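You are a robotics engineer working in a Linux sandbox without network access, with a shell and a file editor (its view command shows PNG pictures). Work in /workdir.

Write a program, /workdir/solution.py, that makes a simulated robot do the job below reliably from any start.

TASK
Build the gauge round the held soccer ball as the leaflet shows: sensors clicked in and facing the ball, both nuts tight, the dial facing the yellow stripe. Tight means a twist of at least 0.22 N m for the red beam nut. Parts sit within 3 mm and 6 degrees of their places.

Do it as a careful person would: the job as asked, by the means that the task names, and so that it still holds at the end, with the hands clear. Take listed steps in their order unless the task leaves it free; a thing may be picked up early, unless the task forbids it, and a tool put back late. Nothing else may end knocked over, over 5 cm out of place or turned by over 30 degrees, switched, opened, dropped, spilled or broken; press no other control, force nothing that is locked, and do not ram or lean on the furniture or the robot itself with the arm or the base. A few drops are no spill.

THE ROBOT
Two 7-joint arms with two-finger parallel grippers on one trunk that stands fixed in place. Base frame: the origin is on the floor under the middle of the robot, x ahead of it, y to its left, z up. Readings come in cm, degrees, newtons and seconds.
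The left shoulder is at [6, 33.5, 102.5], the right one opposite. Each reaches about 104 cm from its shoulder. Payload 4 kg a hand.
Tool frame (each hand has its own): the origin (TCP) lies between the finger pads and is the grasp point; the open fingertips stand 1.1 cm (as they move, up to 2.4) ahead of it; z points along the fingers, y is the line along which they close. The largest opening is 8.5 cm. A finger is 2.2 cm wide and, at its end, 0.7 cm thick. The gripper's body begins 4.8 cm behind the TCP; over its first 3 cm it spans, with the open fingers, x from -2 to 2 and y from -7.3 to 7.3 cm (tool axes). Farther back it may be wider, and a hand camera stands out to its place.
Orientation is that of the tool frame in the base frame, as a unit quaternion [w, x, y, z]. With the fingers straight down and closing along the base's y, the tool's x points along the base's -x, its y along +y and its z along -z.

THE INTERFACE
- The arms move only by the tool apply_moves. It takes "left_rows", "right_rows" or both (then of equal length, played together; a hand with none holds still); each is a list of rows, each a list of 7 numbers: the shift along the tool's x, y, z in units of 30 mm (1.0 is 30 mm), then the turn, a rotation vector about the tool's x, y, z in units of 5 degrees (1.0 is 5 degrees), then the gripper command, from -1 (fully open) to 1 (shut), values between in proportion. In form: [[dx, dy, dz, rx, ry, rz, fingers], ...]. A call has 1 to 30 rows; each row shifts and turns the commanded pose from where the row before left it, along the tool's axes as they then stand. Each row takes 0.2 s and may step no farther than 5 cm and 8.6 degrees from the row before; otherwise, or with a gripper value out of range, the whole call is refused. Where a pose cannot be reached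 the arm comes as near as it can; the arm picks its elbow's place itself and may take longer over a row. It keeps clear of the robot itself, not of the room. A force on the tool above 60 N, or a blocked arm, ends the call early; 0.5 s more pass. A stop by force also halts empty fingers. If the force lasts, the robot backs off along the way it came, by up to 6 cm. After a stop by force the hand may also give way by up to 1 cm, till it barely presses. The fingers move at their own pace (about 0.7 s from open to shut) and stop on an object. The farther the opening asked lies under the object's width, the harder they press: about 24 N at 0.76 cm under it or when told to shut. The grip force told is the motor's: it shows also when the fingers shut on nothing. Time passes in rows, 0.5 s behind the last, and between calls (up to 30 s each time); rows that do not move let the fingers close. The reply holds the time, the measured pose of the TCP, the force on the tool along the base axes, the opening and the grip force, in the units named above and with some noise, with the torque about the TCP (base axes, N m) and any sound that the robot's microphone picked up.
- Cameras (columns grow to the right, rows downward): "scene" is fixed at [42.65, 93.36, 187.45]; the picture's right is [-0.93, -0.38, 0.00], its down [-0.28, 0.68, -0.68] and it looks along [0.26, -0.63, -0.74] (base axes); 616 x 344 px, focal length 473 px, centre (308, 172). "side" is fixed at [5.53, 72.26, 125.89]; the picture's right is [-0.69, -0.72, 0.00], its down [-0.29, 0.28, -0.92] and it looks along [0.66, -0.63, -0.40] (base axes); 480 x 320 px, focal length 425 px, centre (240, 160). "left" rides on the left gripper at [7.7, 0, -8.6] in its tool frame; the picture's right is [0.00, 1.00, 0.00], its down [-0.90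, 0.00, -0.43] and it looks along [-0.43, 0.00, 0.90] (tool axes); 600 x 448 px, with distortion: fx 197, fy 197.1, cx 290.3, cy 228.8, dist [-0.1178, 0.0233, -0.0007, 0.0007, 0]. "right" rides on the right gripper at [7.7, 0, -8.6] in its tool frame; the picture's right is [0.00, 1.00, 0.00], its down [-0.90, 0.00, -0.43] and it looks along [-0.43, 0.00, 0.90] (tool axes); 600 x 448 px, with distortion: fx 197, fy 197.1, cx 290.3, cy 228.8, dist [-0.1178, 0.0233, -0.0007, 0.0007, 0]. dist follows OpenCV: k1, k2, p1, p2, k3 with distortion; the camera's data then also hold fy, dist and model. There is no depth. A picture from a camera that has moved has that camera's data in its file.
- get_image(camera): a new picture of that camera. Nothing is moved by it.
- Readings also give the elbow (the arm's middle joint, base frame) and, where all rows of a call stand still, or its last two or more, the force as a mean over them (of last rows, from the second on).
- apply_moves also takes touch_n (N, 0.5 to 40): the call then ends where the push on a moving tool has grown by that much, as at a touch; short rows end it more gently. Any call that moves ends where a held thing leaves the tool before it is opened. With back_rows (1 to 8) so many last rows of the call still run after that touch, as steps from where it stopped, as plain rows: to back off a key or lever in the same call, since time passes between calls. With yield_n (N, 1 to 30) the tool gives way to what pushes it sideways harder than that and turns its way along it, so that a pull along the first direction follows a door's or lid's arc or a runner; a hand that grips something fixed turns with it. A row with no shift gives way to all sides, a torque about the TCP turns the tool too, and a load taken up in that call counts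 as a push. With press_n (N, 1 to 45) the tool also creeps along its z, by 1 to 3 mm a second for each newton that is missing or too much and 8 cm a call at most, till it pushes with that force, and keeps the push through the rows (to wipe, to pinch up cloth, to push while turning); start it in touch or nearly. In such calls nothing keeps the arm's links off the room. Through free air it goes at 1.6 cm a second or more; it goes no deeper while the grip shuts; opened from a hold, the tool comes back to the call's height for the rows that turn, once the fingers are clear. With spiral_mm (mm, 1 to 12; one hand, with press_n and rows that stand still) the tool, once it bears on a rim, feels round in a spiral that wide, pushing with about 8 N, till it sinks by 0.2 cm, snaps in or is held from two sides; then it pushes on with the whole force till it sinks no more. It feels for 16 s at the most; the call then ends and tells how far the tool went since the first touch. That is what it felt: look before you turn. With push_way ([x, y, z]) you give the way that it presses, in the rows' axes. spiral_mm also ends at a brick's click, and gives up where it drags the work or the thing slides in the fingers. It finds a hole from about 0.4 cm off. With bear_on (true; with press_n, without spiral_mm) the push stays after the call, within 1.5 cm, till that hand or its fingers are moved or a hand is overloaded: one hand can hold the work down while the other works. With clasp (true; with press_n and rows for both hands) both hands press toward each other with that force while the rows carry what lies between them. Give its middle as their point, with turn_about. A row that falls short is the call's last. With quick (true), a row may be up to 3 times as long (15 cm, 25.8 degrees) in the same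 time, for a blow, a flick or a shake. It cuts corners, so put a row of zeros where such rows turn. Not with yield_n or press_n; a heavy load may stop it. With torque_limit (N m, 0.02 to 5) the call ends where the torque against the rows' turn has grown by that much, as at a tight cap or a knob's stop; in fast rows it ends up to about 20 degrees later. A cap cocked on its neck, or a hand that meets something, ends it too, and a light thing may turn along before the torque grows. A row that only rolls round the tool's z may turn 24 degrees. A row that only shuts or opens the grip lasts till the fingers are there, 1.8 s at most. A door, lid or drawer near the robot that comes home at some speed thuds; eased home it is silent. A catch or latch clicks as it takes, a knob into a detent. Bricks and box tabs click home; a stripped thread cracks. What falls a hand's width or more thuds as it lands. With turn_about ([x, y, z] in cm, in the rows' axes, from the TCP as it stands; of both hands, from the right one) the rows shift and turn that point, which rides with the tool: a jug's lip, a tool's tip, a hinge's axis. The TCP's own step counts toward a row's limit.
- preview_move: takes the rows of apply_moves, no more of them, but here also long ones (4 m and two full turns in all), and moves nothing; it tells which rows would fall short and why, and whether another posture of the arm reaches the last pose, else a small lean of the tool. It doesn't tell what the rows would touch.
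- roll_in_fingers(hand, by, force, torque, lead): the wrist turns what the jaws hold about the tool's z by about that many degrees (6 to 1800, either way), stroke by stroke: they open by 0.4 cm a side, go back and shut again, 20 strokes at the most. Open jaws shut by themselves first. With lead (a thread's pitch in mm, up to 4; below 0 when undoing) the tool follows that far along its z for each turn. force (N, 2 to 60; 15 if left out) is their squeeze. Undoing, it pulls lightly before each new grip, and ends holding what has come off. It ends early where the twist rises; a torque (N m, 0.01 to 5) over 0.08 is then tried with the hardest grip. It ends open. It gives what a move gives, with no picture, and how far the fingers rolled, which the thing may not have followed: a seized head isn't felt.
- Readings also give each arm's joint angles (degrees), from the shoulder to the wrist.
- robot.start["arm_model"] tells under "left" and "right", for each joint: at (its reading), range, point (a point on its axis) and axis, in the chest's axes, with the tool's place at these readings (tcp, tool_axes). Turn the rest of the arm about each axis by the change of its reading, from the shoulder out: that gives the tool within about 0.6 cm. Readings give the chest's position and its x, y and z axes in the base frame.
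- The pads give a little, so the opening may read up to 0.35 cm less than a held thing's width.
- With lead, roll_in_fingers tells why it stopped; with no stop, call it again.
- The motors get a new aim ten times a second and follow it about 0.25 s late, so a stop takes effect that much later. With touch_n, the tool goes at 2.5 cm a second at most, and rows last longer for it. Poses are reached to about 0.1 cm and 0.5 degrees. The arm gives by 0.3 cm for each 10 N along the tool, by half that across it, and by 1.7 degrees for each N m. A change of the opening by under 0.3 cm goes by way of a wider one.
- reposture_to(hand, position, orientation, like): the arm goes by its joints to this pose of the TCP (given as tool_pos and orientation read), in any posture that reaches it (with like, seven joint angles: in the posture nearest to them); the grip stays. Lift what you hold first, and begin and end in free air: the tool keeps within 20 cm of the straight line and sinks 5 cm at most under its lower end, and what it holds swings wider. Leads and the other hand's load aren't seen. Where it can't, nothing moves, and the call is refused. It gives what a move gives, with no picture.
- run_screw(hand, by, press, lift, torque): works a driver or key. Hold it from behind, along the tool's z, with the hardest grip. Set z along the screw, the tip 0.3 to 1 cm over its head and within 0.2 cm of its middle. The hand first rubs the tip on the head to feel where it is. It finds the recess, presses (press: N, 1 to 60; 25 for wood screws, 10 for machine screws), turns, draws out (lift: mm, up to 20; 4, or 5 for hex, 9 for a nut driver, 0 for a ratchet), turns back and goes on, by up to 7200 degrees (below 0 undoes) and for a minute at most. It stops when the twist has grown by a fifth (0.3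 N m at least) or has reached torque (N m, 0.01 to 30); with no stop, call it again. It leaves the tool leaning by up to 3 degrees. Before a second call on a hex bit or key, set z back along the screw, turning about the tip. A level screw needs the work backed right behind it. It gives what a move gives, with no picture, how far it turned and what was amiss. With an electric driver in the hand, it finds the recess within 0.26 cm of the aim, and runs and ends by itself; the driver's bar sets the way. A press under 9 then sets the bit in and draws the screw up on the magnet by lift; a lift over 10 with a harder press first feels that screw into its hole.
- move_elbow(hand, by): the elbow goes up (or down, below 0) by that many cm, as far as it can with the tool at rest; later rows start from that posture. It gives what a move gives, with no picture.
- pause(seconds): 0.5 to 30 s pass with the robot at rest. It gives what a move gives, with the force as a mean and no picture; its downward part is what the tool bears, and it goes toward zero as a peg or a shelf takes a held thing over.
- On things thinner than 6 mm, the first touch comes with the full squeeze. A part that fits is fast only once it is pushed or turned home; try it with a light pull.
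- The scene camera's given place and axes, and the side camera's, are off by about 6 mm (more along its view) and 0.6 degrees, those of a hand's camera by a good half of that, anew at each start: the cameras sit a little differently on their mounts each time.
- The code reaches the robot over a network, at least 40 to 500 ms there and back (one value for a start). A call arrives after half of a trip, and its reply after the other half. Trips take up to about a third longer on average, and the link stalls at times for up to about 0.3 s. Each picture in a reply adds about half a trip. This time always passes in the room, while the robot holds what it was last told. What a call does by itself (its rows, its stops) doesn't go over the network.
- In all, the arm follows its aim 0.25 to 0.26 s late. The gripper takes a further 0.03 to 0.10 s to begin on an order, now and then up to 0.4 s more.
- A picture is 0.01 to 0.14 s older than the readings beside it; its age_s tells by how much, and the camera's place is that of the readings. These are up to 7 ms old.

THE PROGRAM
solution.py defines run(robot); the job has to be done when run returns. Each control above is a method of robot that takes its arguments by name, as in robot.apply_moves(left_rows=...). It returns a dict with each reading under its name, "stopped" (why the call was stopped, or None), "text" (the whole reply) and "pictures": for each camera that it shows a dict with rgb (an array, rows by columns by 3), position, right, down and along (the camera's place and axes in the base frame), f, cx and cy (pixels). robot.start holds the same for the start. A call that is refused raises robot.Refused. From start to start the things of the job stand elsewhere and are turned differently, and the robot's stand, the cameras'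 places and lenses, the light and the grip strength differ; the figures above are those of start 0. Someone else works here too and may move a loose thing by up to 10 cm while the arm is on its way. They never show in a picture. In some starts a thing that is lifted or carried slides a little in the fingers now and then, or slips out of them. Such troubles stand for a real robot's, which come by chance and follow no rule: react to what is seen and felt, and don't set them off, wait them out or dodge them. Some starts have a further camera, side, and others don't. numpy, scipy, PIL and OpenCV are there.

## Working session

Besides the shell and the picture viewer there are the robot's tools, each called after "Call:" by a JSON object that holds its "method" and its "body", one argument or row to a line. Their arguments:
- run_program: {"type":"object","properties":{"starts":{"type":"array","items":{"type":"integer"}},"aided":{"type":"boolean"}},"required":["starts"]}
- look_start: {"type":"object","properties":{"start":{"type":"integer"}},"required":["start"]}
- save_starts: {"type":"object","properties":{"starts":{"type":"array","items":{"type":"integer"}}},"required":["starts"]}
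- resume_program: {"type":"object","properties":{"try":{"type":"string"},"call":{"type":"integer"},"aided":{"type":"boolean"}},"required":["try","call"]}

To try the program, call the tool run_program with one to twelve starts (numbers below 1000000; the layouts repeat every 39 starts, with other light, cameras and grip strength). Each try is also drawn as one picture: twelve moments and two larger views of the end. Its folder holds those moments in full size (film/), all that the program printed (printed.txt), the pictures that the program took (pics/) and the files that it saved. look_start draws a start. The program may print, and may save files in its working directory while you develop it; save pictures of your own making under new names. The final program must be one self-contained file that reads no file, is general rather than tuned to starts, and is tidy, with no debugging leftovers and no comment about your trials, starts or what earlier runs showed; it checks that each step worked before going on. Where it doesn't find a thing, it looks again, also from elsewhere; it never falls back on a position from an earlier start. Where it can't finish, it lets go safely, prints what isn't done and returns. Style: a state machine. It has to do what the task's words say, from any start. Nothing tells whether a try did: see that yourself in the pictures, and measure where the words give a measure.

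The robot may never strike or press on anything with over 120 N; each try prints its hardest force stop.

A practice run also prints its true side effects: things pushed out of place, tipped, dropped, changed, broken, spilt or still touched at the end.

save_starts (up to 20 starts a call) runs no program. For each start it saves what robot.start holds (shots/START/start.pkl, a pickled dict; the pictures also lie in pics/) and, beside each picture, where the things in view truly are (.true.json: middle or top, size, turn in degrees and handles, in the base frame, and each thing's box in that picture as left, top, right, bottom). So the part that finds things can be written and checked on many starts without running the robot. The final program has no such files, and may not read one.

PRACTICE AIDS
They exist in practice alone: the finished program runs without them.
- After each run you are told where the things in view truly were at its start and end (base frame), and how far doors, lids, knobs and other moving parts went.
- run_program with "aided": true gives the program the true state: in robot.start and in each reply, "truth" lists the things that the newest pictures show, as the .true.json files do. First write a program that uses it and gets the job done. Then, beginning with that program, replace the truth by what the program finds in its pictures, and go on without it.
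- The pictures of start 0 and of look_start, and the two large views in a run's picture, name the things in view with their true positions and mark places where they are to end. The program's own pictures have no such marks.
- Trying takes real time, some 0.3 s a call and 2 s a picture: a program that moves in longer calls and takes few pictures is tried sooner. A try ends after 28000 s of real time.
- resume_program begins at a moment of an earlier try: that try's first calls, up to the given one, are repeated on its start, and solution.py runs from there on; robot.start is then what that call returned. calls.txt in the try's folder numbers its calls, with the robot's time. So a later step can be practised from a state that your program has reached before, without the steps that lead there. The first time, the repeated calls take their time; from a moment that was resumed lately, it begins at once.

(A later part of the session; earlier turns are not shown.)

```bash
cd /workdir; cat src/e_grips.py
```

```text
# --------------------------------------------------------------------------- ways to hold a part

def patch(x0, x1, z0, z1):
    """Sample points on the face that a pad may press on."""
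    xs, zs = (np.linspace(a + 0.1, b - 0.1, max(4, round((b - a) / 0.2))) for a, b in ((x0, x1), (z0, z1)))
    return np.array(list(itertools.product(xs, zs)))


def bargains(costs, drawbacks):
    """Those choices that are clearly cheaper than all with a smaller drawback."""
    chosen, least = set(), np.inf
    for i in np.lexsort((costs, np.round(drawbacks / 0.08))):
        if costs[i] < least - 0.07:
            chosen.add(i)
            least = costs[i]
    return chosen


def grips_across(frame, width, face):
    """Tool poses that close along the frame's y on a face in its x-z plane, each with a cost.

    A grip is the cheaper the wider its contact and the nearer that lies to the face's middle.
    Dearer ones are kept where they reach less far in or less far down.
    """
    middle, size = face.mean(0), np.ptp(face, axis=0) / 2 + 0.1
    depths, offsets = np.array(list(itertools.product(np.geomspace(0.7, 3.7, 16), np.arange(-1.6, 1.7, 0.2)))).T
    grips = []
    for angle in range(0, 360, 10):
        axes = turn(y=angle)
        side, ahead = ((face - middle) @ axes[::2, :3:2][:2]).T
        tips = ahead.min() + depths
        touched = (np.abs(side - offsets[:, None]) < 1.0) & (ahead < tips[:, None] - 0.15)
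        share = touched / np.maximum(touched.sum(1, keepdims=True), 1)
        centre = share @ face
        spread = np.sqrt(np.maximum(share @ (face ** 2).sum(1) - (centre ** 2).sum(1), 1e-3))
        costs = 0.8 / spread + np.abs(centre - middle) / size @ [1.2, 0.2] + 0.1 * np.abs(offsets)
        costs[costs > 3.2] = np.inf
        drop = -tips * axes[2, 2] - offsets * axes[2, 0]
        for i in bargains(costs, depths) | bargains(costs, drop):
            tool = frame @ shift(middle[0], 0, middle[1]) @ axes @ shift(offsets[i], 0, tips[i] - fingertip(width))
            grips += [(tool @ flip, width, costs[i]) for flip in spins(180)]
    return grips


class Kind:
    """What there is to know about one sort of part.

    alike are the poses that map it onto itself, rests those in which it can lie on a bench at
    height 0, and entry is how far it slides down into its seat. narrow are grips for a cramped seat.
    """

    def __init__(self, name, shape, colour, faces, alike, rests, entry, narrow=()):
        self.name, self.shape, self.colour, self.entry, self.narrow = name, shape, colour, entry, narrow
        self.coarse = np.random.default_rng(0).permutation(len(shape.points))[:160]
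        self.alike = np.array(alike)
        self.balls = shape.balls()
        self.middle = np.average(self.balls[:, :3], 0, self.balls[:, 3] ** 3)
        self.faces = faces
        self.rests = [self.laid(rest) for rest in rests]

    def laid(self, pose):
        """The pose moved so that the part's middle is over the origin and it touches height 0."""
        lowest = min((pose @ frame)[2, 3] - sum(self.extents(pose @ frame, half, is_round))
                     for frame, half, is_round in self.shape.boxes)
        return shift(*-carry(pose, self.middle)[:2], -lowest) @ pose

    @staticmethod
    def extents(pose, half, is_round):
        drop = np.abs(pose[2, :3]) * half
        return (math.hypot(*drop[:2]), drop[2]) if is_round else drop

    def grips(self):
        """Tool poses in the part's axes, their widths and their costs."""
        grips = [*self.narrow] + [grip for face in self.faces for grip in grips_across(*face)]
        tools, widths, costs = (np.array(column) for column in zip(*grips))
        itself, clear = Room(self.shape.boxes, []), np.zeros(len(grips), bool)
        for width in set(widths):
            clear[widths == width] = itself.tool_gaps(tools[widths == width], gripper_balls(width + 1)) > 0.25
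        return tools[clear], widths[clear], costs[clear]


AS_BUILT, ON_SIDE, ON_BACK, ON_FRONT, ON_HEAD = np.eye(4), turn(x=90), turn(y=-90), turn(y=90), turn(x=180)
ACROSS_X, ACROSS_Y = turn(z=90), np.eye(4)

# By an upper corner, which keeps the knuckles clear of the ball and the post.
CORNER_GRIPS = [(turn(z=side) @ shift(-0.9, 0, SENSOR_HEIGHT) @ aim(0, pitch, camera_up)
                 @ shift(offset if camera_up else -offset, 0, 1.3 - fingertip(2.4)), 2.4, 1.2 - offset)
                for side in (90, -90) for pitch, offset in ((40, 0), (35, -0.15), (30, -0.3), (25, -0.45))
                for camera_up in (True, False)]

POST = Kind("post", post_shape(), "grey", [(ACROSS_Y, 3.0, patch(-1.5, 1.5, z - 2, z + 2)) for z in (12, 14)],
            spins(90), [ON_SIDE], SOCKET_HEIGHT + 1.5)
SPACER = Kind("spacer", spacer_shape(), "blue", [(ACROSS_Y, 4.0, patch(-2, 2, 0, 6))],
              spins(90), [AS_BUILT, ON_SIDE], POST_LENGTH + STUD_LENGTH - SOCKET_HEIGHT)
CARRIER = Kind("carrier", carrier_shape(), "orange", [(ACROSS_Y, 4.4, patch(-2.2, 2.2, 0, 2.6))],
               [AS_BUILT], [AS_BUILT, ON_HEAD, ON_SIDE, ON_SIDE @ turn(x=180), ON_BACK],
               POST_LENGTH + STUD_LENGTH - SOCKET_HEIGHT - SPACER_HEIGHT)
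SENSOR = Kind("sensor", sensor_shape(), "black",
              [(ACROSS_X, 2.4, patch(-0.9, 0.9, 0, 3.2)), (ACROSS_Y, 1.8, patch(-1.2, 1.2, 0, 3.2))],
              [AS_BUILT], [ON_SIDE, ON_SIDE @ turn(z=180), ON_BACK, ON_FRONT, ON_HEAD], PEG_LENGTH, CORNER_GRIPS)
BEAM = Kind("beam", beam_shape(), "grey", [(ACROSS_Y, 3.0, patch(-2, 2, 0, 1.6))],
            spins(180), [AS_BUILT], STUD_LENGTH)
NUT = Kind("nut", nut_shape(), "red", [(ACROSS_Y, 3.4, patch(-0.5, 0.5, 0, 1.8))],
           spins(15), [AS_BUILT, ON_SIDE], STUD_LENGTH - BEAM_THICKNESS)
BUSH = Kind("bush", bush_shape(), "yellow", [(ACROSS_Y, 2.6, patch(-0.5, 0.5, -0.2, 1.0))],
            spins(15), [AS_BUILT, ON_HEAD, turn(x=70)], BUSH_SHANK)
DIAL = Kind("dial", dial_shape(), "black and white",
            [(ACROSS_Y, 5.6, patch(-1, 1, DIAL_MIDDLE - 0.6, DIAL_MIDDLE + 0.6)),
             (ACROSS_X, 2.0, patch(-1.8, 1.8, DIAL_MIDDLE - 1.8, DIAL_MIDDLE + 1.8))],
            [AS_BUILT], [ON_BACK, ON_FRONT], DIAL_STEM)


# --------------------------------------------------------------------------- planning a move

STAND_OFF = 8.0         # how far the open hand stands back from a part
HOVER = 1.5             # how high a part is held over where it enters its seat
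LEAST_GAP = 0.1
SLACKS = (0.9, 0.5, 0.2)


def straight_up(height):
    return np.array([[0, 0, height]], float)


class Site:
    """Poses at which a part may be taken or left. lead are the shifts by which it gets free of them.

    stroke is how far the hand must be able to turn it clockwise there. At a cramped site only the
    part's narrow grips will do, and they go with less than the usual clearance.
    """

    def __init__(self, poses, lead, room, stroke=0, cramped=False):
        self.poses, self.lead, self.room = np.reshape(poses, (-1, 4, 4)), lead, room
        self.stroke, self.cramped = stroke, cramped


class Stance:
    """How one arm holds a part at a site, and how its hand comes and goes.

    The open hand moves between tool and back, the loaded one between tool and top.
    """

    def __init__(self, site, part, grip, opening, way, cost):
        self.site, self.part, self.grip, self.opening, self.cost = site, part, grip, opening, cost
        self.tool = part @ grip
        self.back = shift(*way * STAND_OFF) @ self.tool
        self.lead = [shift(*offset) @ self.tool for offset in site.lead]
        self.top = self.lead[-1]
        self.postures = None

    def path(self, loaded):
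        """The tool's poses here, when the hand comes loaded or empty."""
        turned = [self.part @ turn(z=-angle) @ self.grip for angle in range(15, self.site.stroke + 1, 15)]
        return along([*self.lead[::-1], self.tool, *turned, *turned[::-1], self.tool, self.back] if loaded
                     else [self.back, self.tool, *self.lead], 4)

    def settle(self, chain, loaded):
        """Finds the postures in which the arm can arrive, easiest first; tells whether there are any."""
        path = self.path(loaded)
        postures, strains = (value[0] for value in chain.rough_postures(path[:1]))
        fair = np.isfinite(strains)
        if fair.any():
            trail, worst = chain.trace(postures[fair], path, self.site.room)
            total = worst + strains[fair]
            order = np.argsort(total)[:np.isfinite(total).sum()]
            if len(order):
                self.postures, self.last_postures, self.strain = trail[0, order], trail[-1, order], worst[order[0]]
        return self.postures is not None


def tight(gaps):
    return np.where(gaps > LEAST_GAP, 1.2 * ramp(gaps, 0.8, 0) ** 2 + 0.2 * ramp(gaps, ROOMY, 0), np.inf)


class Options:
    """The cost of each wanted grip of a part, for each of its like poses, at one site with one arm."""

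    def __init__(self, kind, site, chain, wanted=True, grips=None):
        self.kind, self.site = kind, site
        self.grips, widths, self.grip_costs = grips or kind.grips
        self.parts = (site.poses[:, None] @ kind.alike).reshape(-1, 4, 4)
        self.costs = np.full((len(self.grips), len(self.parts)), np.inf)
        self.openings, self.ways = np.zeros(self.costs.shape), np.zeros(self.costs.shape + (3,))
        wanted = wanted & (np.arange(len(widths)) < (len(kind.narrow) if site.cramped else np.inf))
        for width in set(widths[wanted]):
            rows, columns = np.nonzero(np.outer(wanted & (widths == width), np.ones(len(self.parts), bool)))
            self.rate(rows, columns, width, chain)
        self.costs = np.max([np.roll(self.costs, steps, 1) for steps in range(site.stroke // 15 + 1)], 0)

    def rate(self, rows, columns, width, chain):
        room, lead, leeway = self.site.room, self.site.lead, 0.4 * self.site.cramped
        tools, costs = self.parts[columns] @ self.grips[rows], np.zeros(len(rows))

        def keep(more):
            nonlocal rows, columns, tools, costs
            fair = np.isfinite(more)
            rows, columns, tools, costs = rows[fair], columns[fair], tools[fair], (costs + more)[fair]
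            return fair

        keep(0.5 * ramp(tools[:, 2, 0], 0, -0.5))      # the camera sees less from under the hand
        keep(self.site.stroke / 25 * np.hypot(*tools[:, :2, 2].T) ** 2)     # a leaning hand swings wide
        wrists = tools[:, :3, 3] - chain.hand * tools[:, :3, 2]
        reach = np.linalg.norm(wrists - chain.shoulder, axis=1)
        keep(np.where((reach < chain.upper + chain.fore) & (wrists[:, 2] > BENCH_TOP), 0, np.inf))
        for offset in (lead[-1], np.zeros(3)):
            keep(chain.rough_postures(shift(*offset) @ tools)[1].min(1, initial=np.inf) / 2)
        shut, gaps = gripper_balls(width), np.full(len(tools), ROOMY)
        for moved in along([np.eye(4)] + [shift(*offset) for offset in lead], 2.5):
            gaps = np.minimum(gaps, room.tool_gaps(moved @ tools, shut) + leeway)
            gaps = gaps[keep(np.where(gaps > LEAST_GAP, 0, np.inf))]
        best, openings, ways = np.full(len(tools), np.inf), np.zeros(len(tools)), np.zeros((len(tools), 3))
        for slack, upward in itertools.product(SLACKS, (0, 1, 8)):
            penalty = 0.25 / slack + 0.03 * min(upward, 3)
            opening, way = min(width + 2 * slack, WIDEST), unit(upward * UP - tools[:, :3, 2])
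            trying = np.flatnonzero(best > tight(gaps) + penalty)
            least = gaps[trying]
            for distance in (0, 1.2, 2.5, 4, 6, STAND_OFF):
                moved = tools[trying]
                moved[:, :3, 3] += distance * way[trying]
                least = np.minimum(least, room.tool_gaps(moved, gripper_balls(opening)) + leeway)
                better = tight(least) + penalty < best[trying]
                trying, least = trying[better], least[better]
            best[trying], openings[trying], ways[trying] = tight(least) + penalty, opening, way[trying]
        self.costs[rows, columns], self.openings[rows, columns], self.ways[rows, columns] = costs + best, openings, ways

    @property
    def least(self):
        return self.costs.min(1)

    def cheapest_grips(self, count):
        """The cheapest grips, at most two for each way of pointing the tool."""
        totals, wanted = self.grip_costs + self.least, np.zeros(len(self.grips), bool)
        for row in np.argsort(totals)[:np.isfinite(totals).sum()]:
            same = np.abs(self.grips[wanted, :3, :3] - self.grips[row, :3, :3]).max((1, 2)) < 0.01
            wanted[row] = same.sum() < 2 and wanted.sum() < count
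        return wanted

    def by_pose(self):
        """For each of the site's poses, the cost of each grip there."""
        return self.costs.reshape(len(self.grips), len(self.site.poses), -1).min(2).T

    def stances(self, row, most=3):
        for column in np.argsort(self.costs[row])[:most]:
            if np.isfinite(self.costs[row, column]):
                yield Stance(self.site, self.parts[column], self.grips[row], self.openings[row, column],
                             self.ways[row, column], self.costs[row, column])


class Move:
    """One arm takes a part with one grip from one stance to another."""

    def __init__(self, arm, part, width, take, leave, cost):
        self.arm, self.part, self.width, self.take, self.leave, self.cost = arm, part, width, take, leave, cost
        self.rows = self.postures = self.strain = None

    @property
    def path(self):
        return [*self.take.path(False), *self.rows, *self.leave.path(True)]

    def route(self):
        """Finds the way between the stances and the postures to begin in; tells whether there is one."""
        take, leave = self.take, self.leave
        balls = loaded_balls(self.width, self.part.kind, inverse(take.grip))
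        for rows, strains in ways(self.arm.chain, take.site.room, balls, take.top, leave.top,
                                  take.last_postures, leave.path(True), loaded=True):
            strains = strains + 0.02 * np.arange(len(strains))
            if strains.min() < max(take.strain, leave.strain) + 1.0:
                order = np.argsort(strains)[:(strains < strains.min() + 0.5).sum()]
                self.rows, self.postures, self.strain = rows, take.postures[order], strains.min()
                return True
        return False


def loaded_balls(opening, kind, held):
    """The hand and the part in it as balls in tool axes."""
    return np.r_[gripper_balls(round(opening, 1)), np.c_[carry(held, kind.balls[:, :3]), kind.balls[:, 3]]]


def moves_between(arm, part, source, target, tries=14):
    """The cheapest moves between the Options at two sites."""
    grips, widths, grip_costs = part.kind.grips
    totals, moves = grip_costs + source.least + target.least, []
    for _ in range(tries):
        row = totals.argmin()
        if not np.isfinite(totals[row]) or len({id(move.take) for move in moves}) >= 4:
            break
        totals[np.abs(grips[:, :3, :3] - grips[row, :3, :3]).max((1, 2)) < 0.01] = np.inf
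        takes = [stance for stance in source.stances(row) if stance.settle(arm.chain, False)]
        leaves = [stance for stance in target.stances(row) if takes and stance.settle(arm.chain, True)]
        for take, leave in itertools.product(takes, leaves):
            turning = apart(take.top, leave.top)[1]
            cost = grip_costs[row] + take.cost + leave.cost + (take.strain + leave.strain) / 2 + turning / 200
            moves.append(Move(arm, part, widths[row], take, leave, cost))
    return moves
```

```bash
cd /workdir; cat src/f_finding.py src/g_arm.py
```

```text
# --------------------------------------------------------------------------- finding things


def on_bench(points, margin=0.0):
    x, y = points[..., 0], points[..., 1]
    return (x > BENCH_FRONT + margin) & (x < BENCH_BACK + 10) & (y > BENCH_RIGHT + margin) & (y < BENCH_LEFT - margin)


def wood_tint(views):
    """The bench's colour in one camera: the warmer half of what lies where the bench is."""
    samples = []
    for view in views:
        rows, columns = (index[::40] for index in np.nonzero(view.open_pixels()))
        samples.append(view.tints()[rows, columns][on_bench(view.on_level(np.c_[columns, rows], BENCH_TOP), 2)])
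    samples = np.concatenate(samples)
    warmth = samples[:, 1] + samples[:, 2]
    return np.median(samples[warmth > np.median(warmth)], 0)


def tint_at(views, colour, points):
    """The mean likeness to a colour of what the views show at some points."""
    values = [read_pixels(view.likeness(colour), view.project(points)[0][None])[0, view.in_plain_sight(points)]
              for view in views]
    return np.concatenate(values + [[0.0]]).mean()


def find_stripe(views):
    """The base's rough pose from its yellow stripe, or None."""
    top = BENCH_TOP + PLATE_THICKNESS
    points = np.concatenate([view.on_level(np.argwhere(view.likeness("yellow") * view.open_pixels() > 0.5)[:, ::-1], top)
                             for view in views if (view.likeness("yellow") > 0.5).any()] + [np.zeros((0, 3))])
    points = np.unique(np.round(points[on_bench(points), :2] * 4), axis=0) / 4
    if len(points) < 60:
        return None
    pairs = points[DICE.integers(len(points), size=(300, 2))]
    across = unit(pairs[:, 0] - pairs[:, 1])[:, ::-1] * [1, -1]
    near = np.abs(((points - pairs[:, :1]) * across[:, None]).sum(2)) < 0.7
    points = points[near[(near.sum(1) * across.any(1)).argmax()]]
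    way = np.linalg.svd(points - points.mean(0), full_matrices=False)[2][0]
    places = np.sort((points - points.mean(0)) @ way)
    start = places[(np.searchsorted(places, places + 40.5) - np.arange(len(places))).argmax()]
    end = places[places < start + 40.5][-1]
    if end - start < 37:
        return None
    middle = shift(*(points.mean(0) + way * (start + end) / 2), top) @ turn(z=math.degrees(math.atan2(way[1], way[0])))
    plate = np.array([[-3.5, y, 0] for y in (-21, -14, -12, 12, 14, 21)])
    return max((middle @ turn(z=side) @ shift(5.5) for side in (90, -90)),
               key=lambda pose: tint_at(views, "grey", carry(pose, plate)))


def resemblance(view, shown, kind, poses, reach):
    """For each pose, summed over its edges in sight: how well they show, and their number.

    An edge counts for its contrast, a silhouette also for the part's colour ending there.
    reach is in pixels to either side.
    """
    shape, some, eye = kind.shape, kind.coarse, view.camera[:3, 3]
    eyes = np.einsum("nij,ni->nj", poses[:, :3, :3], eye - poses[:, :3, 3])
    toward = unit(eyes[:, None] - shape.points[some])
    a, b = (toward * shape.normals_a[some]).sum(2), (toward * shape.normals_b[some]).sum(2)
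    pose, edge = np.nonzero((a * b < 0) | ((np.minimum(a, b) > 0.2) & (shape.kinds[some] == Shape.OUTLINE)))
    silhouette, sample = (a * b < 0)[pose, edge], some[edge]
    out = np.cross(shape.tangents[sample], toward[pose, edge])
    out *= np.sign((out * (shape.normals_a + shape.normals_b)[sample]).sum(1) + 1e-9)[:, None]
    to_camera = (inverse(view.camera) @ poses)[pose]
    points = np.einsum("nij,nj->ni", to_camera[:, :3, :3], shape.points[sample]) + to_camera[:, :3, 3]
    pixels, inside = view.lens.project(points)
    step = reach * unit(view.lens.project(points + 0.05 * np.einsum("nij,nj->ni", to_camera[:, :3, :3], out))[0] - pixels)

    def read(image, side):
        columns, rows = np.clip(np.round(pixels + side * step), 0, view.lens.size - 1).astype(int).T
        return image[rows, columns]

    likeness = view.likeness(kind.colour)
    weight = inside * read(shown, 1) * read(shown, -1)
    contrast = ramp(np.linalg.norm(read(view.smooth, 1) - read(view.smooth, -1), axis=1), 8, 40)
    colour = read(likeness, -1) - 0.7 * read(likeness, 1)
    merit = np.where(silhouette, 0.3 * contrast + 0.7 * colour, contrast * 0.8)
    sums, counts = np.bincount(pose, weight * merit, len(poses)), np.bincount(pose, weight, len(poses))
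    pixels, inside = view.project(carry(poses, shape.telltales[:, :3]))
    columns, rows = np.moveaxis(np.clip(np.round(pixels), 0, view.lens.size - 1).astype(int), -1, 0)
    weight = 3 * inside * shown[rows, columns]
    return sums + (weight * (0.3 + (likeness[rows, columns] - 0.5) * shape.telltales[:, 3])).sum(1), counts + weight.sum(1)


def jostle(poses, pivot, frame, spread):
    """Each pose moved by chance along the frame's axes and turned about its pivot."""
    steps = DICE.normal(size=(len(poses), 6)) * spread
    turns = Rotation.from_rotvec(steps[:, 3:] @ frame[:3, :3].T, degrees=True).as_matrix()
    pivots, moved = carry(poses, pivot[None])[:, 0], poses.copy()
    moved[:, :3, :3] = turns @ poses[:, :3, :3]
    moved[:, :3, 3] = pivots + steps[:, :3] @ frame[:3, :3].T - moved[:, :3, :3] @ pivot
    return moved


class Freedom:
    """How far a part's pose may be off, along and about a frame's axes, round a pivot in the part."""

    def __init__(self, spread, pivot, frame=np.eye(4)):
        self.spread, self.pivot, self.frame = np.array(spread, float), np.asarray(pivot, float), frame

    def mover(self, pose):
        at = self.frame.copy()
        at[:3, 3] = carry(pose, self.pivot)
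        rest = inverse(at) @ pose
        return lambda values: at @ nudge(values[:6]) @ rest


def lying(kind):
    """The freedom of a part that rests on something level."""
    size = np.linalg.norm(np.ptp(kind.shape.points, axis=0))
    return Freedom([0.7, 0.7, 0.02, 0.1, 0.1, min(20, 90 / size)], kind.middle)


class Match:
    """A part's pose that fits some views, and how sure it is."""

    def __init__(self, pose, fit, score):
        self.pose, self.support, self.count, self.doubt, self.score = pose, fit.support, fit.count, fit.doubt, score
        self.merit = (self.support + score) / 2

    @property
    def sure(self):
        return self.count >= 25 and self.support > 0.4 and self.merit > 0.5


class Search:
    """Looks for one kind of part in some views; boxes and the ball are known things in them."""

    def __init__(self, views, kind, boxes, ball):
        self.views, self.kind, self.ball = views, kind, ball
        self.blockers = Solids(boxes) if boxes else None
        self.boxes, self.shown = boxes, [view.open_pixels() for view in views]

    def scores(self, poses, reach):
        sums, counts = np.sum([resemblance(view, shown, self.kind, poses, reach)
                               for view, shown in zip(self.views, self.shown)], 0)
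        return sums / (counts + 8)

    def scatter(self, rests, count):
        """Poses by chance that put some bit of the part where its colour shows."""
        poses = [np.zeros((0, 4, 4))]
        for view, shown in zip(self.views, self.shown):
            pixels = np.argwhere(view.likeness(self.kind.colour) * shown > 0.6)[:, ::-1]
            pixels = pixels[on_bench(view.on_level(pixels, BENCH_TOP + 2), -2)] if len(pixels) else pixels
            if len(pixels) > 20:
                laid = np.array(spins(2))[DICE.integers(180, size=count)] @ np.array(rests)[DICE.integers(len(rests), size=count)]
                bits = self.kind.shape.points[DICE.integers(len(self.kind.shape.points), size=count)]
                bits = np.einsum("nij,nj->ni", laid[:, :3, :3], 0.7 * bits + 0.3 * self.kind.middle) + laid[:, :3, 3]
                laid[:, :2, 3] += (view.on_level(DICE.choice(pixels, count), bits[:, 2]) - bits)[:, :2]
                poses.append(laid[on_bench(carry(laid, self.kind.middle[None])[:, 0])])
        return np.concatenate(poses)

    def breed(self, poses, freedom, families=6):
        """Improves the best few unlike poses by trial, from coarse to fine."""
        scores, heads = self.scores(poses, 4), []
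        middles = carry(poses, self.kind.middle[None])[:, 0]
        while len(heads) < families and scores.max(initial=0) > 0.15:
            best = scores.argmax()
            heads.append(poses[best])
            turned = np.abs(poses[:, :3, :3] - poses[best, :3, :3]).max((1, 2)) > 0.5
            scores[(np.linalg.norm(middles - middles[best], axis=1) < 2) & ~turned] = 0
        heads = np.reshape(heads, (-1, 4, 4))
        for scale, reach in ((1, 4), (0.7, 3), (0.4, 3), (0.25, 2), (0.12, 1.5)):
            if len(heads):
                young = jostle(np.repeat(heads, 60, 0), freedom.pivot, freedom.frame, freedom.spread * scale)
                young[::60] = heads
                heads = young[self.scores(young, reach).reshape(-1, 60).argmax(1) + 60 * np.arange(len(heads))]
        return heads

    def fit(self, pose, freedom, reaches=(3, 2, 2)):
        place = freedom.mover(pose)
        fit = Fit([Sighting(view, self.kind.shape, place, self.blockers, self.ball) for view in self.views],
                  freedom.spread, reaches=reaches)
        pose = place(fit.values)
        return Match(pose, fit, self.scores(pose[None], 2)[0])

    def best_of(self, poses, freedom, most=4):
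        order = np.argsort(-self.scores(poses, 2))[:most] if len(poses) else []
        return max((self.fit(poses[i], freedom) for i in order), key=lambda match: match.merit, default=None)

    def near(self, pose, freedom):
        """The part where it is thought to be, or as far from there as its freedom lets it be."""
        match = self.fit(pose, freedom, (4, 3, 2, 2))
        if match.sure and match.support > 0.85:
            return match
        tries = jostle(np.tile(pose, (500, 1, 1)), freedom.pivot, freedom.frame, freedom.spread)
        other = self.best_of(self.breed(tries, Freedom(freedom.spread / 2, freedom.pivot, freedom.frame), 2), freedom)
        return other if other and other.merit > match.merit + 0.03 else match

    def anywhere(self, rests):
        """The best match among the part's poses at rest, wherever on the bench it is."""
        freedom, self.shown = lying(self.kind), [view.open_pixels(self.boxes, self.ball) for view in self.views]
        heads = self.breed(self.scatter(rests, 2400 // len(self.views)), freedom, 10)
        if not len(heads):
            return None
        best = heads[self.scores(heads, 2).argmax()]
        middle = carry(best, self.kind.middle)[:2]
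        others = np.array([shift(*middle) @ spin @ rest for rest in rests for spin in spins(15)]
                          + [shift(*middle) @ turn(z=180) @ shift(*-middle) @ best])
        heads = np.concatenate([best[None], self.breed(others, freedom)])
        return max((self.fit(pose, freedom) for pose in heads), key=lambda match: match.merit + 0.04 * match.pose[2, 2])


# --------------------------------------------------------------------------- driving an arm

GATES = {hand: [(40, 32 * sign, 112), (48, 28 * sign, 122), (38, 15 * sign, 118)]     # places in free air
         for hand, sign in (("left", 1), ("right", -1))}


class Setback(Exception):
    """A step did not go as planned; the job takes stock and tries again."""


class Arm:
    """One arm with its gripper and camera. aimed is the pose that the arm was last sent to."""

    def __init__(self, robot, hand, readings):
        self.robot, self.hand, self.readings = robot, hand, readings
        self.chain = Chain(robot.start, hand)
        self.lens = Lens(robot.start["pictures"][hand], self.tool)
        self.aimed, self.fingers, self.reply = self.tool, -1.0, ""
        self.load = self.held = None    # the Part in the fingers, and its pose in tool axes

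    def reading(self, name):
        return np.array(self.readings[f"{self.hand}_{name}"], float)

    @property
    def tool(self):
        w, x, y, z = self.reading("orientation")
        pose = shift(*self.reading("tool_pos"))
        pose[:3, :3] = Rotation.from_quat([x, y, z, w]).as_matrix()
        return pose

    @property
    def posture(self):
        return self.reading("joint angles")

    @property
    def opening(self):
        return min(float(self.reading("gripper_width")), WIDEST)

    def balls(self):
        """The hand and its load as balls in tool axes."""
        if self.load is None:
            return gripper_balls(round(self.opening, 1))
        return loaded_balls(self.opening, self.load.kind, self.held)

    def bulk(self):
        """The whole arm as a few large balls in the base frame."""
        links = self.chain.links(self.chain.forward(self.posture[None])[1])[0]
        hand = np.array([[0, 0, -2, 8.5], [3, 0, -12, 9.5], [0, 0, -22, 6]])
        return np.r_[np.c_[links, np.full(len(links), LINK_RADIUS)], np.c_[carry(self.tool, hand[:, :3]), hand[:, 3]]]

    def call(self, control, **arguments):
        """Runs one control; tells why it stopped, or None."""
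        reply = getattr(self.robot, control)(**arguments)
        self.readings.update(reply)
        self.reply = reply["text"]
        LOG.call(self, control, arguments, reply)  # dev
        return reply["stopped"]

    def look(self):
        reply = self.robot.get_image(camera=self.hand)
        LOG.picture(self, reply["pictures"][self.hand], reply)  # dev
        return View(reply["pictures"][self.hand], self.lens, self.opening)

    def rows_to(self, tools):
        steps = [inverse(a) @ b for a, b in zip([self.aimed, *tools], tools)]
        return {f"{self.hand}_rows": [[*(step[:3, 3] / 3).tolist(), *(rotation_vector(step) / 5).tolist(), self.fingers]
                                      for step in steps]}

    def can_follow(self, tools):
        """Asks the robot whether the arm reaches all along a path."""
        corners = [tools[i] for i in sorted(set(np.linspace(0, len(tools) - 1, 30).round().astype(int)))]
        try:
            reply = self.robot.preview_move(**self.rows_to(corners))
        except self.robot.Refused:
            return False
        LOG.n += 1; LOG("  preview", reply["text"][:300])  # dev
        return "every row is in reach" in reply["text"]

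    def play(self, tools, **guards):
        """Sends the tool through poses, one row for each."""
        for first in range(0, len(tools), 30):
            path = tools[first:first + 30]
            stopped = self.call("apply_moves", **self.rows_to(path), **guards)
            if stopped or guards.keys() & {"press_n", "yield_n"}:
                self.aimed = self.tool
                return stopped
            self.aimed = path[-1]
        return None

    def glide(self, *tools, step=2.0, **guards):
        """Moves the tool in straight lines through poses."""
        return self.play(along([self.aimed, *tools], step)[1:], **guards)

    def fly(self, tools):
        """Plays poses through free air, where nothing should stop the arm."""
        stopped = self.play(tools)
        if stopped:
            raise Setback(stopped)
        distance, angle = apart(self.aimed, self.tool)
        self.aimed = between(self.aimed, self.tool, 0.3 if distance < 0.3 and angle < 1 else 1)
        if distance > 1.5 or angle > 5:
            raise Setback(f"the {self.hand} arm fell short")

    def glide_freely(self, *tools, step=2.0):
        self.fly(along([self.aimed, *tools], step)[1:])

    def open_to(self, opening):
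        self.fingers = float(np.clip(1 - 2 * opening / WIDEST, -1, 1))
        return self.play([self.aimed])

    def down(self):
        """Straight down, in tool axes."""
        return (-self.aimed[2, :3]).tolist()

    def try_way(self, goal, room, onward=(), most_strain=3.0):
        """Goes to a tool pose if the arm can follow a clear way there and then onward."""
        for rows, strains in ways(self.chain, room, self.balls(), self.aimed, goal, self.posture[None], onward,
                                  self.load is not None):
            LOG("  strain", strains[0], most_strain)  # dev
            if strains[0] <= most_strain and self.can_follow([*rows, *onward]):
                DEV.predict(self, rows)  # dev
                self.fly(rows)
                DEV.compare(self)  # dev
                return True
        return False

    def swing(self, posture, cuts=3):
        """Goes straight in the joints to a posture, in shorter pieces if need be; tells whether it got there."""
        tool = self.chain.forward(posture[None])[0][0]
        x, y, z, w = Rotation.from_matrix(tool[:3, :3]).as_quat().tolist()
        try:
            stopped = self.call("reposture_to", hand=self.hand, position=tool[:3, 3].tolist(),
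                                orientation=[w, x, y, z], like=posture.tolist())
        except self.robot.Refused:
            LOG("  refused", posture)  # dev
            return cuts > 0 and self.swing((self.posture + posture) / 2, cuts - 1) and self.swing(posture, cuts - 1)
        self.aimed = self.tool
        if stopped:
            raise Setback(stopped)
        return True

    def try_swing(self, postures, room):
        """Changes to the first of some postures to which the way is clear."""
        for posture in postures:
            tools, points, _ = self.chain.forward(np.linspace(self.posture, posture, 40))
            gaps = np.minimum(room.tool_gaps(tools, self.balls()), room.gaps(self.chain.links(points), LINK_RADIUS))
            if (gaps > np.minimum(gaps[0] - 0.1 + 0.3 * np.arange(40), 2)).all():
                return self.swing(posture)
        return False

    def go_round(self, goal, postures, room):
        """Draws back into free air, changes posture there and comes to the goal in one of the postures."""
        for gate in GATES[self.hand]:
            after = moved_to(goal, gate)
            rows = Way(self.chain, room, self.balls(), after, goal).rows()
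            if rows is None:
                continue
            trail, strains = self.chain.trace(postures, [*rows[::-1], after], room)
            costs = strains + 0.05 * np.arange(len(strains)) + np.abs(trail[-1] - self.posture).max(1) / 300
            choices = trail[-1, np.argsort(costs)[:(costs < costs.min() + 1).sum()]]
            retreats = (moved_to(self.aimed, gate), raised(self.aimed, 8), raised(self.aimed, 18), shift(*gate) @ aim(0, 20))
            if len(choices) and (self.aimed[0, 3] < BENCH_FRONT and self.try_swing(choices, room) or
                                 any(self.try_way(pose, room) and self.try_swing(choices, room) for pose in retreats)):
                DEV.predict(self, rows)  # dev
                self.fly([after, *rows])
                DEV.compare(self)  # dev
                return
        raise Setback(f"the {self.hand} arm finds no way to its next place")

    def go(self, goal, room, onward=(), postures=None, strain=0.7):
        """Goes to a tool pose, in a posture in which it can go onward, as those given can."""
        distance, angle = apart(self.aimed, goal)
        if distance < 0.3 and angle < 1 and not len(onward):
            return
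        if self.try_way(goal, room, onward, strain + 0.6):
            return
        if postures is None:
            postures, strains = (value[0] for value in self.chain.rough_postures(goal[None]))
            postures = self.chain.follow(postures[np.argsort(strains)[:8]], goal, 5)[0]
        self.go_round(goal, postures, room)
```

```bash
cd /workdir; cat src/h_job.py
```

```text
# --------------------------------------------------------------------------- the job

HANDS = ("left", "right")
OVERVIEWS = {"left": shift(55, 25, 105) @ aim(0, 20), "right": shift(55, -45, 105) @ aim(0, 20)}
PARKING = {"left": shift(42, 38, 108) @ aim(0, 25), "right": shift(42, -42, 108) @ aim(0, 25)}
LIFT = straight_up(5.0) # how a part is lifted off the bench
STROKE = 105            # how far a nut is turned with one grip
NUT_TORQUE = 0.38       # N m
MOST_SETBACKS = 6       # for one step


class Part:
    """One of the gauge's parts; its pose is None while it is not known."""

    def __init__(self, kind):
        self.kind, self.pose, self.built = kind, None, False
        self.views = []     # those that show it where it now is


class Step:
    """One part to be built in; seat is its place in the base's axes."""

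    def __init__(self, name, kind, seat):
        self.name, self.kind, self.seat = name, kind, seat
        self.part, self.setbacks = None, 0


def leaflet():
    """The steps in the leaflet's order."""
    def pair(kind, height, reach=POST_REACH):
        return [Step(f"{side} {kind.name}", kind, shift(0, sign * reach, height) @ turn(z=-90 * sign))
                for side, sign in (("right", -1), ("left", 1))]

    carriers, beam_top = SOCKET_HEIGHT + SPACER_HEIGHT, POST_LENGTH + BEAM_THICKNESS
    return [*pair(POST, 0), *pair(SPACER, SOCKET_HEIGHT), *pair(CARRIER, carriers),
            *pair(SENSOR, carriers + CARRIER_HEIGHT, POST_REACH - SENSOR_REACH),
            Step("beam", BEAM, shift(z=POST_LENGTH) @ turn(z=90)), *pair(NUT, beam_top),
            Step("bush", BUSH, shift(z=beam_top)), Step("dial", DIAL, shift(z=beam_top + FLANGE_HEIGHT))]


class Job:
    """A state machine: each state is a method that returns the next state, or None at the end."""

    def __init__(self, robot):
        self.robot, readings = robot, dict(robot.start)
        self.arms = {hand: Arm(robot, hand, readings) for hand in HANDS}
        self.steps = leaflet()
        self.parts = [Part(step.kind) for step in self.steps]
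        self.base = self.block = None
        self.views = []         # those in which lost parts are looked for
        self.step = self.part = self.arm = self.move = None
        self.final = False      # whether the move under way ends in the part's seat

    def run(self):
        state = self.survey
        state = DEV.begin(self, state)  # dev
        while state:
            try:
                DEV.enter(self, state)  # dev
                state = state()
            except (Setback, self.robot.Refused) as trouble:
                print(f"{self.step.name if self.step else 'survey'}: {trouble}")
                LOG("SETBACK", trouble)  # dev
                state = self.recover

    # ----------------------------------------------------------------------- what is where

    @property
    def ball(self):
        return carry(self.base, np.array([0, 0, BALL_HEIGHT]))

    @property
    def seat(self):
        return self.base @ self.step.seat

    def things(self, without=None):
        """The boxes of all that is known on the bench."""
        boxes = [] if self.base is None else placed(self.base, BASE.boxes)
        boxes += [] if self.block is None else placed(self.block, BLOCK.boxes)
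        for part in self.parts:
            if part.pose is not None and part is not without:
                boxes += placed(part.pose, part.kind.shape.boxes)
        return boxes

    def room(self, arm=None, without=None):
        """What there is to keep clear of; with an arm named, the other arm too."""
        boxes, balls = FURNITURE + self.things(without), []
        if self.base is None:
            boxes = boxes + [box(BENCH_FRONT + 8, BENCH_BACK, -30, 10, BENCH_TOP, BENCH_TOP + 28)]
        else:
            balls.append([*self.ball, BALL_RADIUS])
        for other in self.arms.values():
            if arm not in (None, other):
                balls += list(other.bulk())
        return Room(boxes, balls)

    def search(self, views, part):
        return Search(views, part.kind, self.things(part), self.ball)

    def look_from(self, hand, tool):
        arm = self.arms[hand]
        arm.go(tool, self.room(arm))
        return arm.look()

    def park(self, arm):
        if apart(arm.aimed, PARKING[arm.hand])[0] > 1:
            arm.go(PARKING[arm.hand], self.room(arm))

    # ----------------------------------------------------------------------- states

    def survey(self):
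        """Finds the base, and with it how the two hand cameras really sit."""
        views = {hand: [View(self.robot.start["pictures"][hand], arm.lens, WIDEST)] for hand, arm in self.arms.items()}
        for hand, arm in self.arms.items():
            views[hand].append(self.look_from(hand, OVERVIEWS[hand]))
            arm.lens.wood = wood_tint(views[hand][1:])
        views["right"].append(self.look_from("right", shift(50, -14, 100) @ aim(5, 22)))
        self.base = find_stripe(views["left"] + views["right"])
        if self.base is None:
            raise Setback("the yellow stripe is not to be seen")
        level = shift(*self.base[:3, 3])
        for hand, sign in (("right", -1), ("left", 1)):
            for x, y, z, yaw, pitch in ((-16, 17, 14, -10, 22), (-5, 28, 16, -55, 20), (7, 35, 19, 0, 20), (-16, 36, 19, 0, 15)):
                views[hand].append(self.look_from(hand, level @ shift(x, sign * y, z) @ aim(sign * yaw, pitch)))
            self.park(self.arms[hand]) if hand == "right" else None
        self.calibrate(views)
        self.views = views["left"] + views["right"]
        return self.take_stock

    def calibrate(self, views):
        place, sightings = Freedom(np.zeros(6), np.zeros(3)).mover(self.base), []
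        for first, hand in zip((6, 12), HANDS):
            def mount(values, first=first, given=self.arms[hand].lens.given):
                return given @ nudge(values[first:first + 6])
            sightings += [Sighting(view, BASE, place, ball=self.ball, mount=mount) for view in views[hand]]
            sightings += [PadSighting(view, mount) for view in views[hand][1:]]
        fit = Fit(sightings, [1, 1, 0.05, 0.02, 0.02, 2] + [0.3, 0.3, 0.3, 0.4, 0.4, 0.4] * 2,
                  reaches=(7, 6, 5, 4, 3, 2, 2, 1.5))
        LOG("calib", fit.values, fit.doubt, fit.support, six(place(fit.values)))  # dev
        if fit.support < 0.5:
            raise Setback("the base does not fit its pictures")
        self.base = place(fit.values)
        for sighting in sightings:
            sighting.view.lens.mount = sighting.mount(fit.values)

    def take_stock(self):
        DEV.fill(self)  # dev
        return self.next_step

    def next_step(self):
        self.step = next((step for step in self.steps if step.part is None), None)
        return self.plan if self.step else self.finish

    def target(self, part):
        """The part's seat. A sensor is let go with its peg half in, leaning away from the ball."""
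        kind, room = part.kind, self.room(without=part)
        if kind is SENSOR:
            side = np.sign(self.step.seat[1, 3])
            pose = self.seat @ shift(z=0.55) @ turn(y=-2) @ turn(z=-2 * side)
            return Site(pose, np.array([[0, 0, 0.9], [-2.5, -0.3 * side, 3.5]]) @ self.base[:3, :3].T, room, cramped=True)
        return Site(self.seat, straight_up(kind.entry + HOVER), room, STROKE if kind is NUT else 0)

    def plan(self):
        """Chooses the part, the arm and the grip; a part is set down between where none will do."""
        loose = [part for part in self.parts if part.kind is self.step.kind and not part.built]
        for self.final, finder in ((True, self.direct_moves), (False, self.detours)):
            moves = sorted((move for part in loose for move in finder(part)), key=lambda move: move.cost)
            self.move = next((move for move in moves[:10] if move.route()), None)
            if self.move:
                self.part, self.arm = self.move.part, self.move.arm
                LOG("plan", self.final, moves.index(self.move), self.arm.hand, self.move.cost, self.move.strain, desc(self.move.take.tool), self.move.take.opening, "->", desc(self.move.leave.tool), self.move.leave.opening)  # dev
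                return self.approach
        raise Setback("no way to take it to its place")

    def direct_moves(self, part):
        moves, site = [], self.target(part)
        for arm in self.arms.values():
            target = Options(part.kind, site, arm.chain)
            source = Options(part.kind, Site(part.pose, LIFT, site.room), arm.chain, np.isfinite(target.least))
            moves += moves_between(arm, part, source, target)
        for move in moves:
            move.cost += apart(part.pose, self.seat)[0] / 25
        return moves

    def free_places(self, part):
        """Poses in which a part could be set down."""
        kind = part.kind
        yaws = spins(30)[:max(1, 12 // len(kind.alike))]
        poses = np.array([shift(x, y, BENCH_TOP) @ yaw @ kind.rests[0] for yaw in yaws
                          for x, y in itertools.product((58, 62, 68), range(-54, 40, 7))])
        poses = poses[on_bench(carry(poses, kind.balls[:, :3]), 2).all(1)]
        things = Room(self.things(part), [*self.ball, BALL_RADIUS])
        return poses[things.tool_gaps(poses, kind.balls) > 1.5]

    def detours(self, part):
        """Moves to a place from which another grip or the other arm can take the part to its seat."""
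        kind, target = part.kind, self.target(part)
        source, stop = Site(part.pose, LIFT, target.room), Site(self.free_places(part), LIFT, target.room)
        legs = {}
        for (hand, arm), site in itertools.product(self.arms.items(), (source, target)):
            there = Options(kind, site, arm.chain)
            wanted = there.cheapest_grips(14)
            legs[hand, site] = there, (Options(kind, stop, arm.chain, wanted).by_pose() + there.least + kind.grips[2]).min(1)
        places = stop.poses[:, :3, 3]
        way = np.linalg.norm(places - part.pose[:3, 3], axis=1) + np.linalg.norm(places - self.seat[:3, 3], axis=1)
        totals = [(legs[first, source][1][i] + legs[second, target][1][i] + way[i] / 40, first, second, i)
                  for first, second in itertools.product(HANDS, HANDS) for i in range(len(places))]
        for cost, first, second, i in sorted(totals)[:8]:
            both = []
            for hand, site in ((first, source), (second, target)):
                arm, there = self.arms[hand], legs[hand, site][0]
                here = Options(kind, Site(stop.poses[i], LIFT, stop.room), arm.chain, there.cheapest_grips(14))
                both.append(moves_between(arm, part, *((there, here) if site is source else (here, there))))
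            if both[0] and any(move.route() for move in sorted(both[1], key=lambda move: move.cost)[:3]):
                for move in both[0]:
                    move.cost += min(onward.cost for onward in both[1]) + way[i] / 40
                return both[0]
        return []

    def approach(self):
        """Brings the open hand before the part and looks at it closely."""
        arm, part, take = self.arm, self.part, self.move.take
        for other in self.arms.values():
            if other is not arm:
                self.park(other)
        arm.open_to(take.opening)
        arm.go(take.back, self.room(arm), self.move.path, self.move.postures, self.move.strain)
        self.check_place(take.part)
        return self.pick

    def check_place(self, pose):
        part, view = self.part, self.arm.look()
        match = self.search([view], part).near(pose, lying(part.kind))
        DEV.match("approach", match, pose, part.kind)  # dev
        if not match.sure:
            raise Setback("it is not where it was")
        part.views.append(view)
        part.pose = self.search(part.views[-3:], part).fit(match.pose, lying(part.kind)).pose

    def pick(self):
        arm, part, take = self.arm, self.part, self.move.take
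        tool = part.pose @ take.grip
        back = tool @ inverse(take.tool) @ take.back
        if arm.glide(back, tool, touch_n=6):
            raise Setback("the fingers met something on their way to it")
        match = self.search([*part.views[-2:], arm.look()], part).fit(part.pose, lying(part.kind))
        DEV.match("between", match, part.pose, part.kind)  # dev
        held = inverse(arm.tool) @ match.pose
        arm.open_to(0)
        if abs(arm.opening - self.move.width + 0.1) > 0.35:
            raise Setback("the fingers did not close on it")
        held[1, 3] -= carry(held, part.kind.middle)[1] - carry(inverse(take.grip), part.kind.middle)[1]
        arm.load, arm.held, part.pose, part.views = part, held, None, []
        return self.bring

    def check_hold(self):
        """Looks how the part sits in the fingers."""
        arm = self.arm
        if abs(arm.opening - self.move.width + 0.1) > 0.35:
            raise Setback("it has left the fingers")
        view = arm.look()
        freedom = Freedom([0.3, 0.03, 0.3, 0.3, 4, 0.3], inverse(arm.held)[:3, 3], view.tool)
        match = self.search([view], self.part).near(view.tool @ arm.held, freedom)
        DEV.match("hold", match, view.tool @ arm.held, self.part.kind, view.tool)  # dev
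        if match.sure:
            arm.held = inverse(view.tool) @ match.pose

    def bring(self):
        arm = self.arm
        arm.fly([*along([arm.aimed, raised(arm.aimed, 4), self.move.take.top], 1.3)[1:], *self.move.rows])
        return self.put

    def holding_at(self, offset):
        """The tool's pose that holds the part at a shift from where it is to be left."""
        return shift(*offset) @ self.move.leave.part @ inverse(self.arm.held)

    def height(self):
        """How far the held part is over where it is to be left."""
        middle = self.part.kind.middle
        return (carry(self.arm.tool @ self.arm.held, middle) - carry(self.move.leave.part, middle))[2]

    def put(self):
        """Lowers the part into its place by touch; where it bears on a rim, feels round for the way in."""
        arm, kind, lead = self.arm, self.part.kind, self.move.leave.site.lead
        self.check_hold()
        if arm.glide(*map(self.holding_at, lead[::-1]), step=1.0, **({"touch_n": 5} if len(lead) > 1 else {})):
            raise Setback("the hand met something over the place")
        depth, most = {POST: (1.0, 0.8), SENSOR: (0.0, 0.25), NUT: (0.3, 1.3), DIAL: (1.2, 0.3)}.get(kind, (0.3, 0.3)) if self.final else (1.0, 1.0)
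        arm.aimed = arm.tool
        path = [self.holding_at(lead[0])]
        for _ in range(4):
            arm.glide(*path, self.holding_at(-depth * UP), step=0.3 if kind is SENSOR else 1.0, touch_n=5)
            LOG("height", self.height())  # dev
            if self.height() < most:
                return self.screw if self.final and kind is NUT else self.release
            arm.play([arm.aimed] * 3, press_n=6 if kind is SENSOR else 12, spiral_mm=5, push_way=arm.down())
            LOG("height", self.height())  # dev
            path = []
        raise Setback("it does not go into its place")

    def screw(self):
        """Runs a nut down its stud, stroke by stroke, and tightens it."""
        arm, leave, axis = self.arm, self.move.leave, shift(*self.seat[:3, 3])

        def turned(tool, angles):
            return [axis @ turn(z=-angle) @ inverse(axis) @ tool for angle in angles]

        def twist():
            lever = (arm.tool - axis)[:3, 3] / 100
            return (arm.reading("wrist_torque") + np.cross(lever, arm.reading("wrist_force")))[2]

        start = arm.tool
        arm.play(turned(arm.aimed, np.linspace(5, STROKE, 21)), press_n=5, push_way=arm.down())
        LOG("height", self.height(), "twist", twist()); DEV.nut(self)  # dev
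        start, angle = raised(leave.tool, 0.3), STROKE
        for count in range(36):
            arm.open_to(leave.opening)
            arm.play(turned(start, np.linspace(angle, 0, 15)))
            count % 3 == 0 and DEV.nut(self)  # dev
            arm.open_to(self.move.width - 0.45)
            stopped = arm.play(turned(start, np.linspace(7.5, STROKE, 14)), torque_limit=0.15)
            angle = apart(start, arm.tool)[1]
            LOG("stroke", count, angle, "twist", twist())  # dev
            if stopped:
                arm.open_to(leave.opening)
                arm.play(turned(start, np.linspace(angle, 0, 15)))
                DEV.nut(self)  # dev
                arm.open_to(0)
                for first in (0, 30, 60):
                    stopped = arm.play(turned(start, np.linspace(first + 1.5, first + 30, 20)), torque_limit=NUT_TORQUE)
                    angle = apart(start, arm.tool)[1]
                    LOG("tighten", angle, "twist", twist())  # dev
                    if stopped:
                        arm.play([arm.aimed] * 3)
                        arm.open_to(leave.opening)
                        arm.play(turned(start, np.linspace(angle, 0, 15)))
                        return self.release
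        raise Setback("it does not get tight")

    def release(self):
        arm, part, leave = self.arm, self.part, self.move.leave
        tool = arm.tool
        arm.open_to(leave.opening)
        part.pose, arm.load = self.seat if self.final and part.kind is SENSOR else leave.part, None
        arm.glide_freely(shift(*(leave.back - leave.tool)[:3, 3]) @ tool, step=1.0 if leave.site.cramped else 2.0)
        return self.snap if leave.site.cramped else self.inspect

    def snap(self):
        """Presses a sensor home with the edge of the shut fingertips."""
        arm, side = self.arm, np.sign(self.step.seat[1, 3])
        camera_up = arm.aimed[2, 0] > 0
        top = moved_to(self.base, carry(self.seat, np.array([0.1, 0, SENSOR_HEIGHT])))
        tool = top @ aim(6 * side, 45, camera_up) @ shift(1.1 if camera_up else -1.1, 0, -fingertip(0))
        arm.open_to(0)
        arm.go(raised(tool, 2), self.room(arm))
        for force in (6, 14):
            arm.glide(raised(tool, -0.8), step=0.3, touch_n=force)
            snapped, height = "snap" in arm.reply, (arm.tool - tool)[2, 3]
            LOG("snap", snapped, height)  # dev
            arm.glide_freely(raised(tool, 2))
            if snapped:
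                break
        arm.glide_freely(arm.aimed @ shift(z=-4))
        return self.inspect

    def inspect(self):
        part, view = self.part, self.arm.look()
        freedom = Freedom([0.2, 0.2, 0.2, 1, 1, 2], part.kind.middle) if self.final else lying(part.kind)
        match = self.search([view], part).near(part.pose, freedom)
        DEV.match("inspect", match, part.pose, part.kind)  # dev
        if self.final:
            part.built, self.step.part = True, part
        else:
            part.pose, part.views = match.pose, [view]
        return self.next_step

    def recover(self):
        return None

    def finish(self):
        return None


def run(robot):
    Job(robot).run()
```

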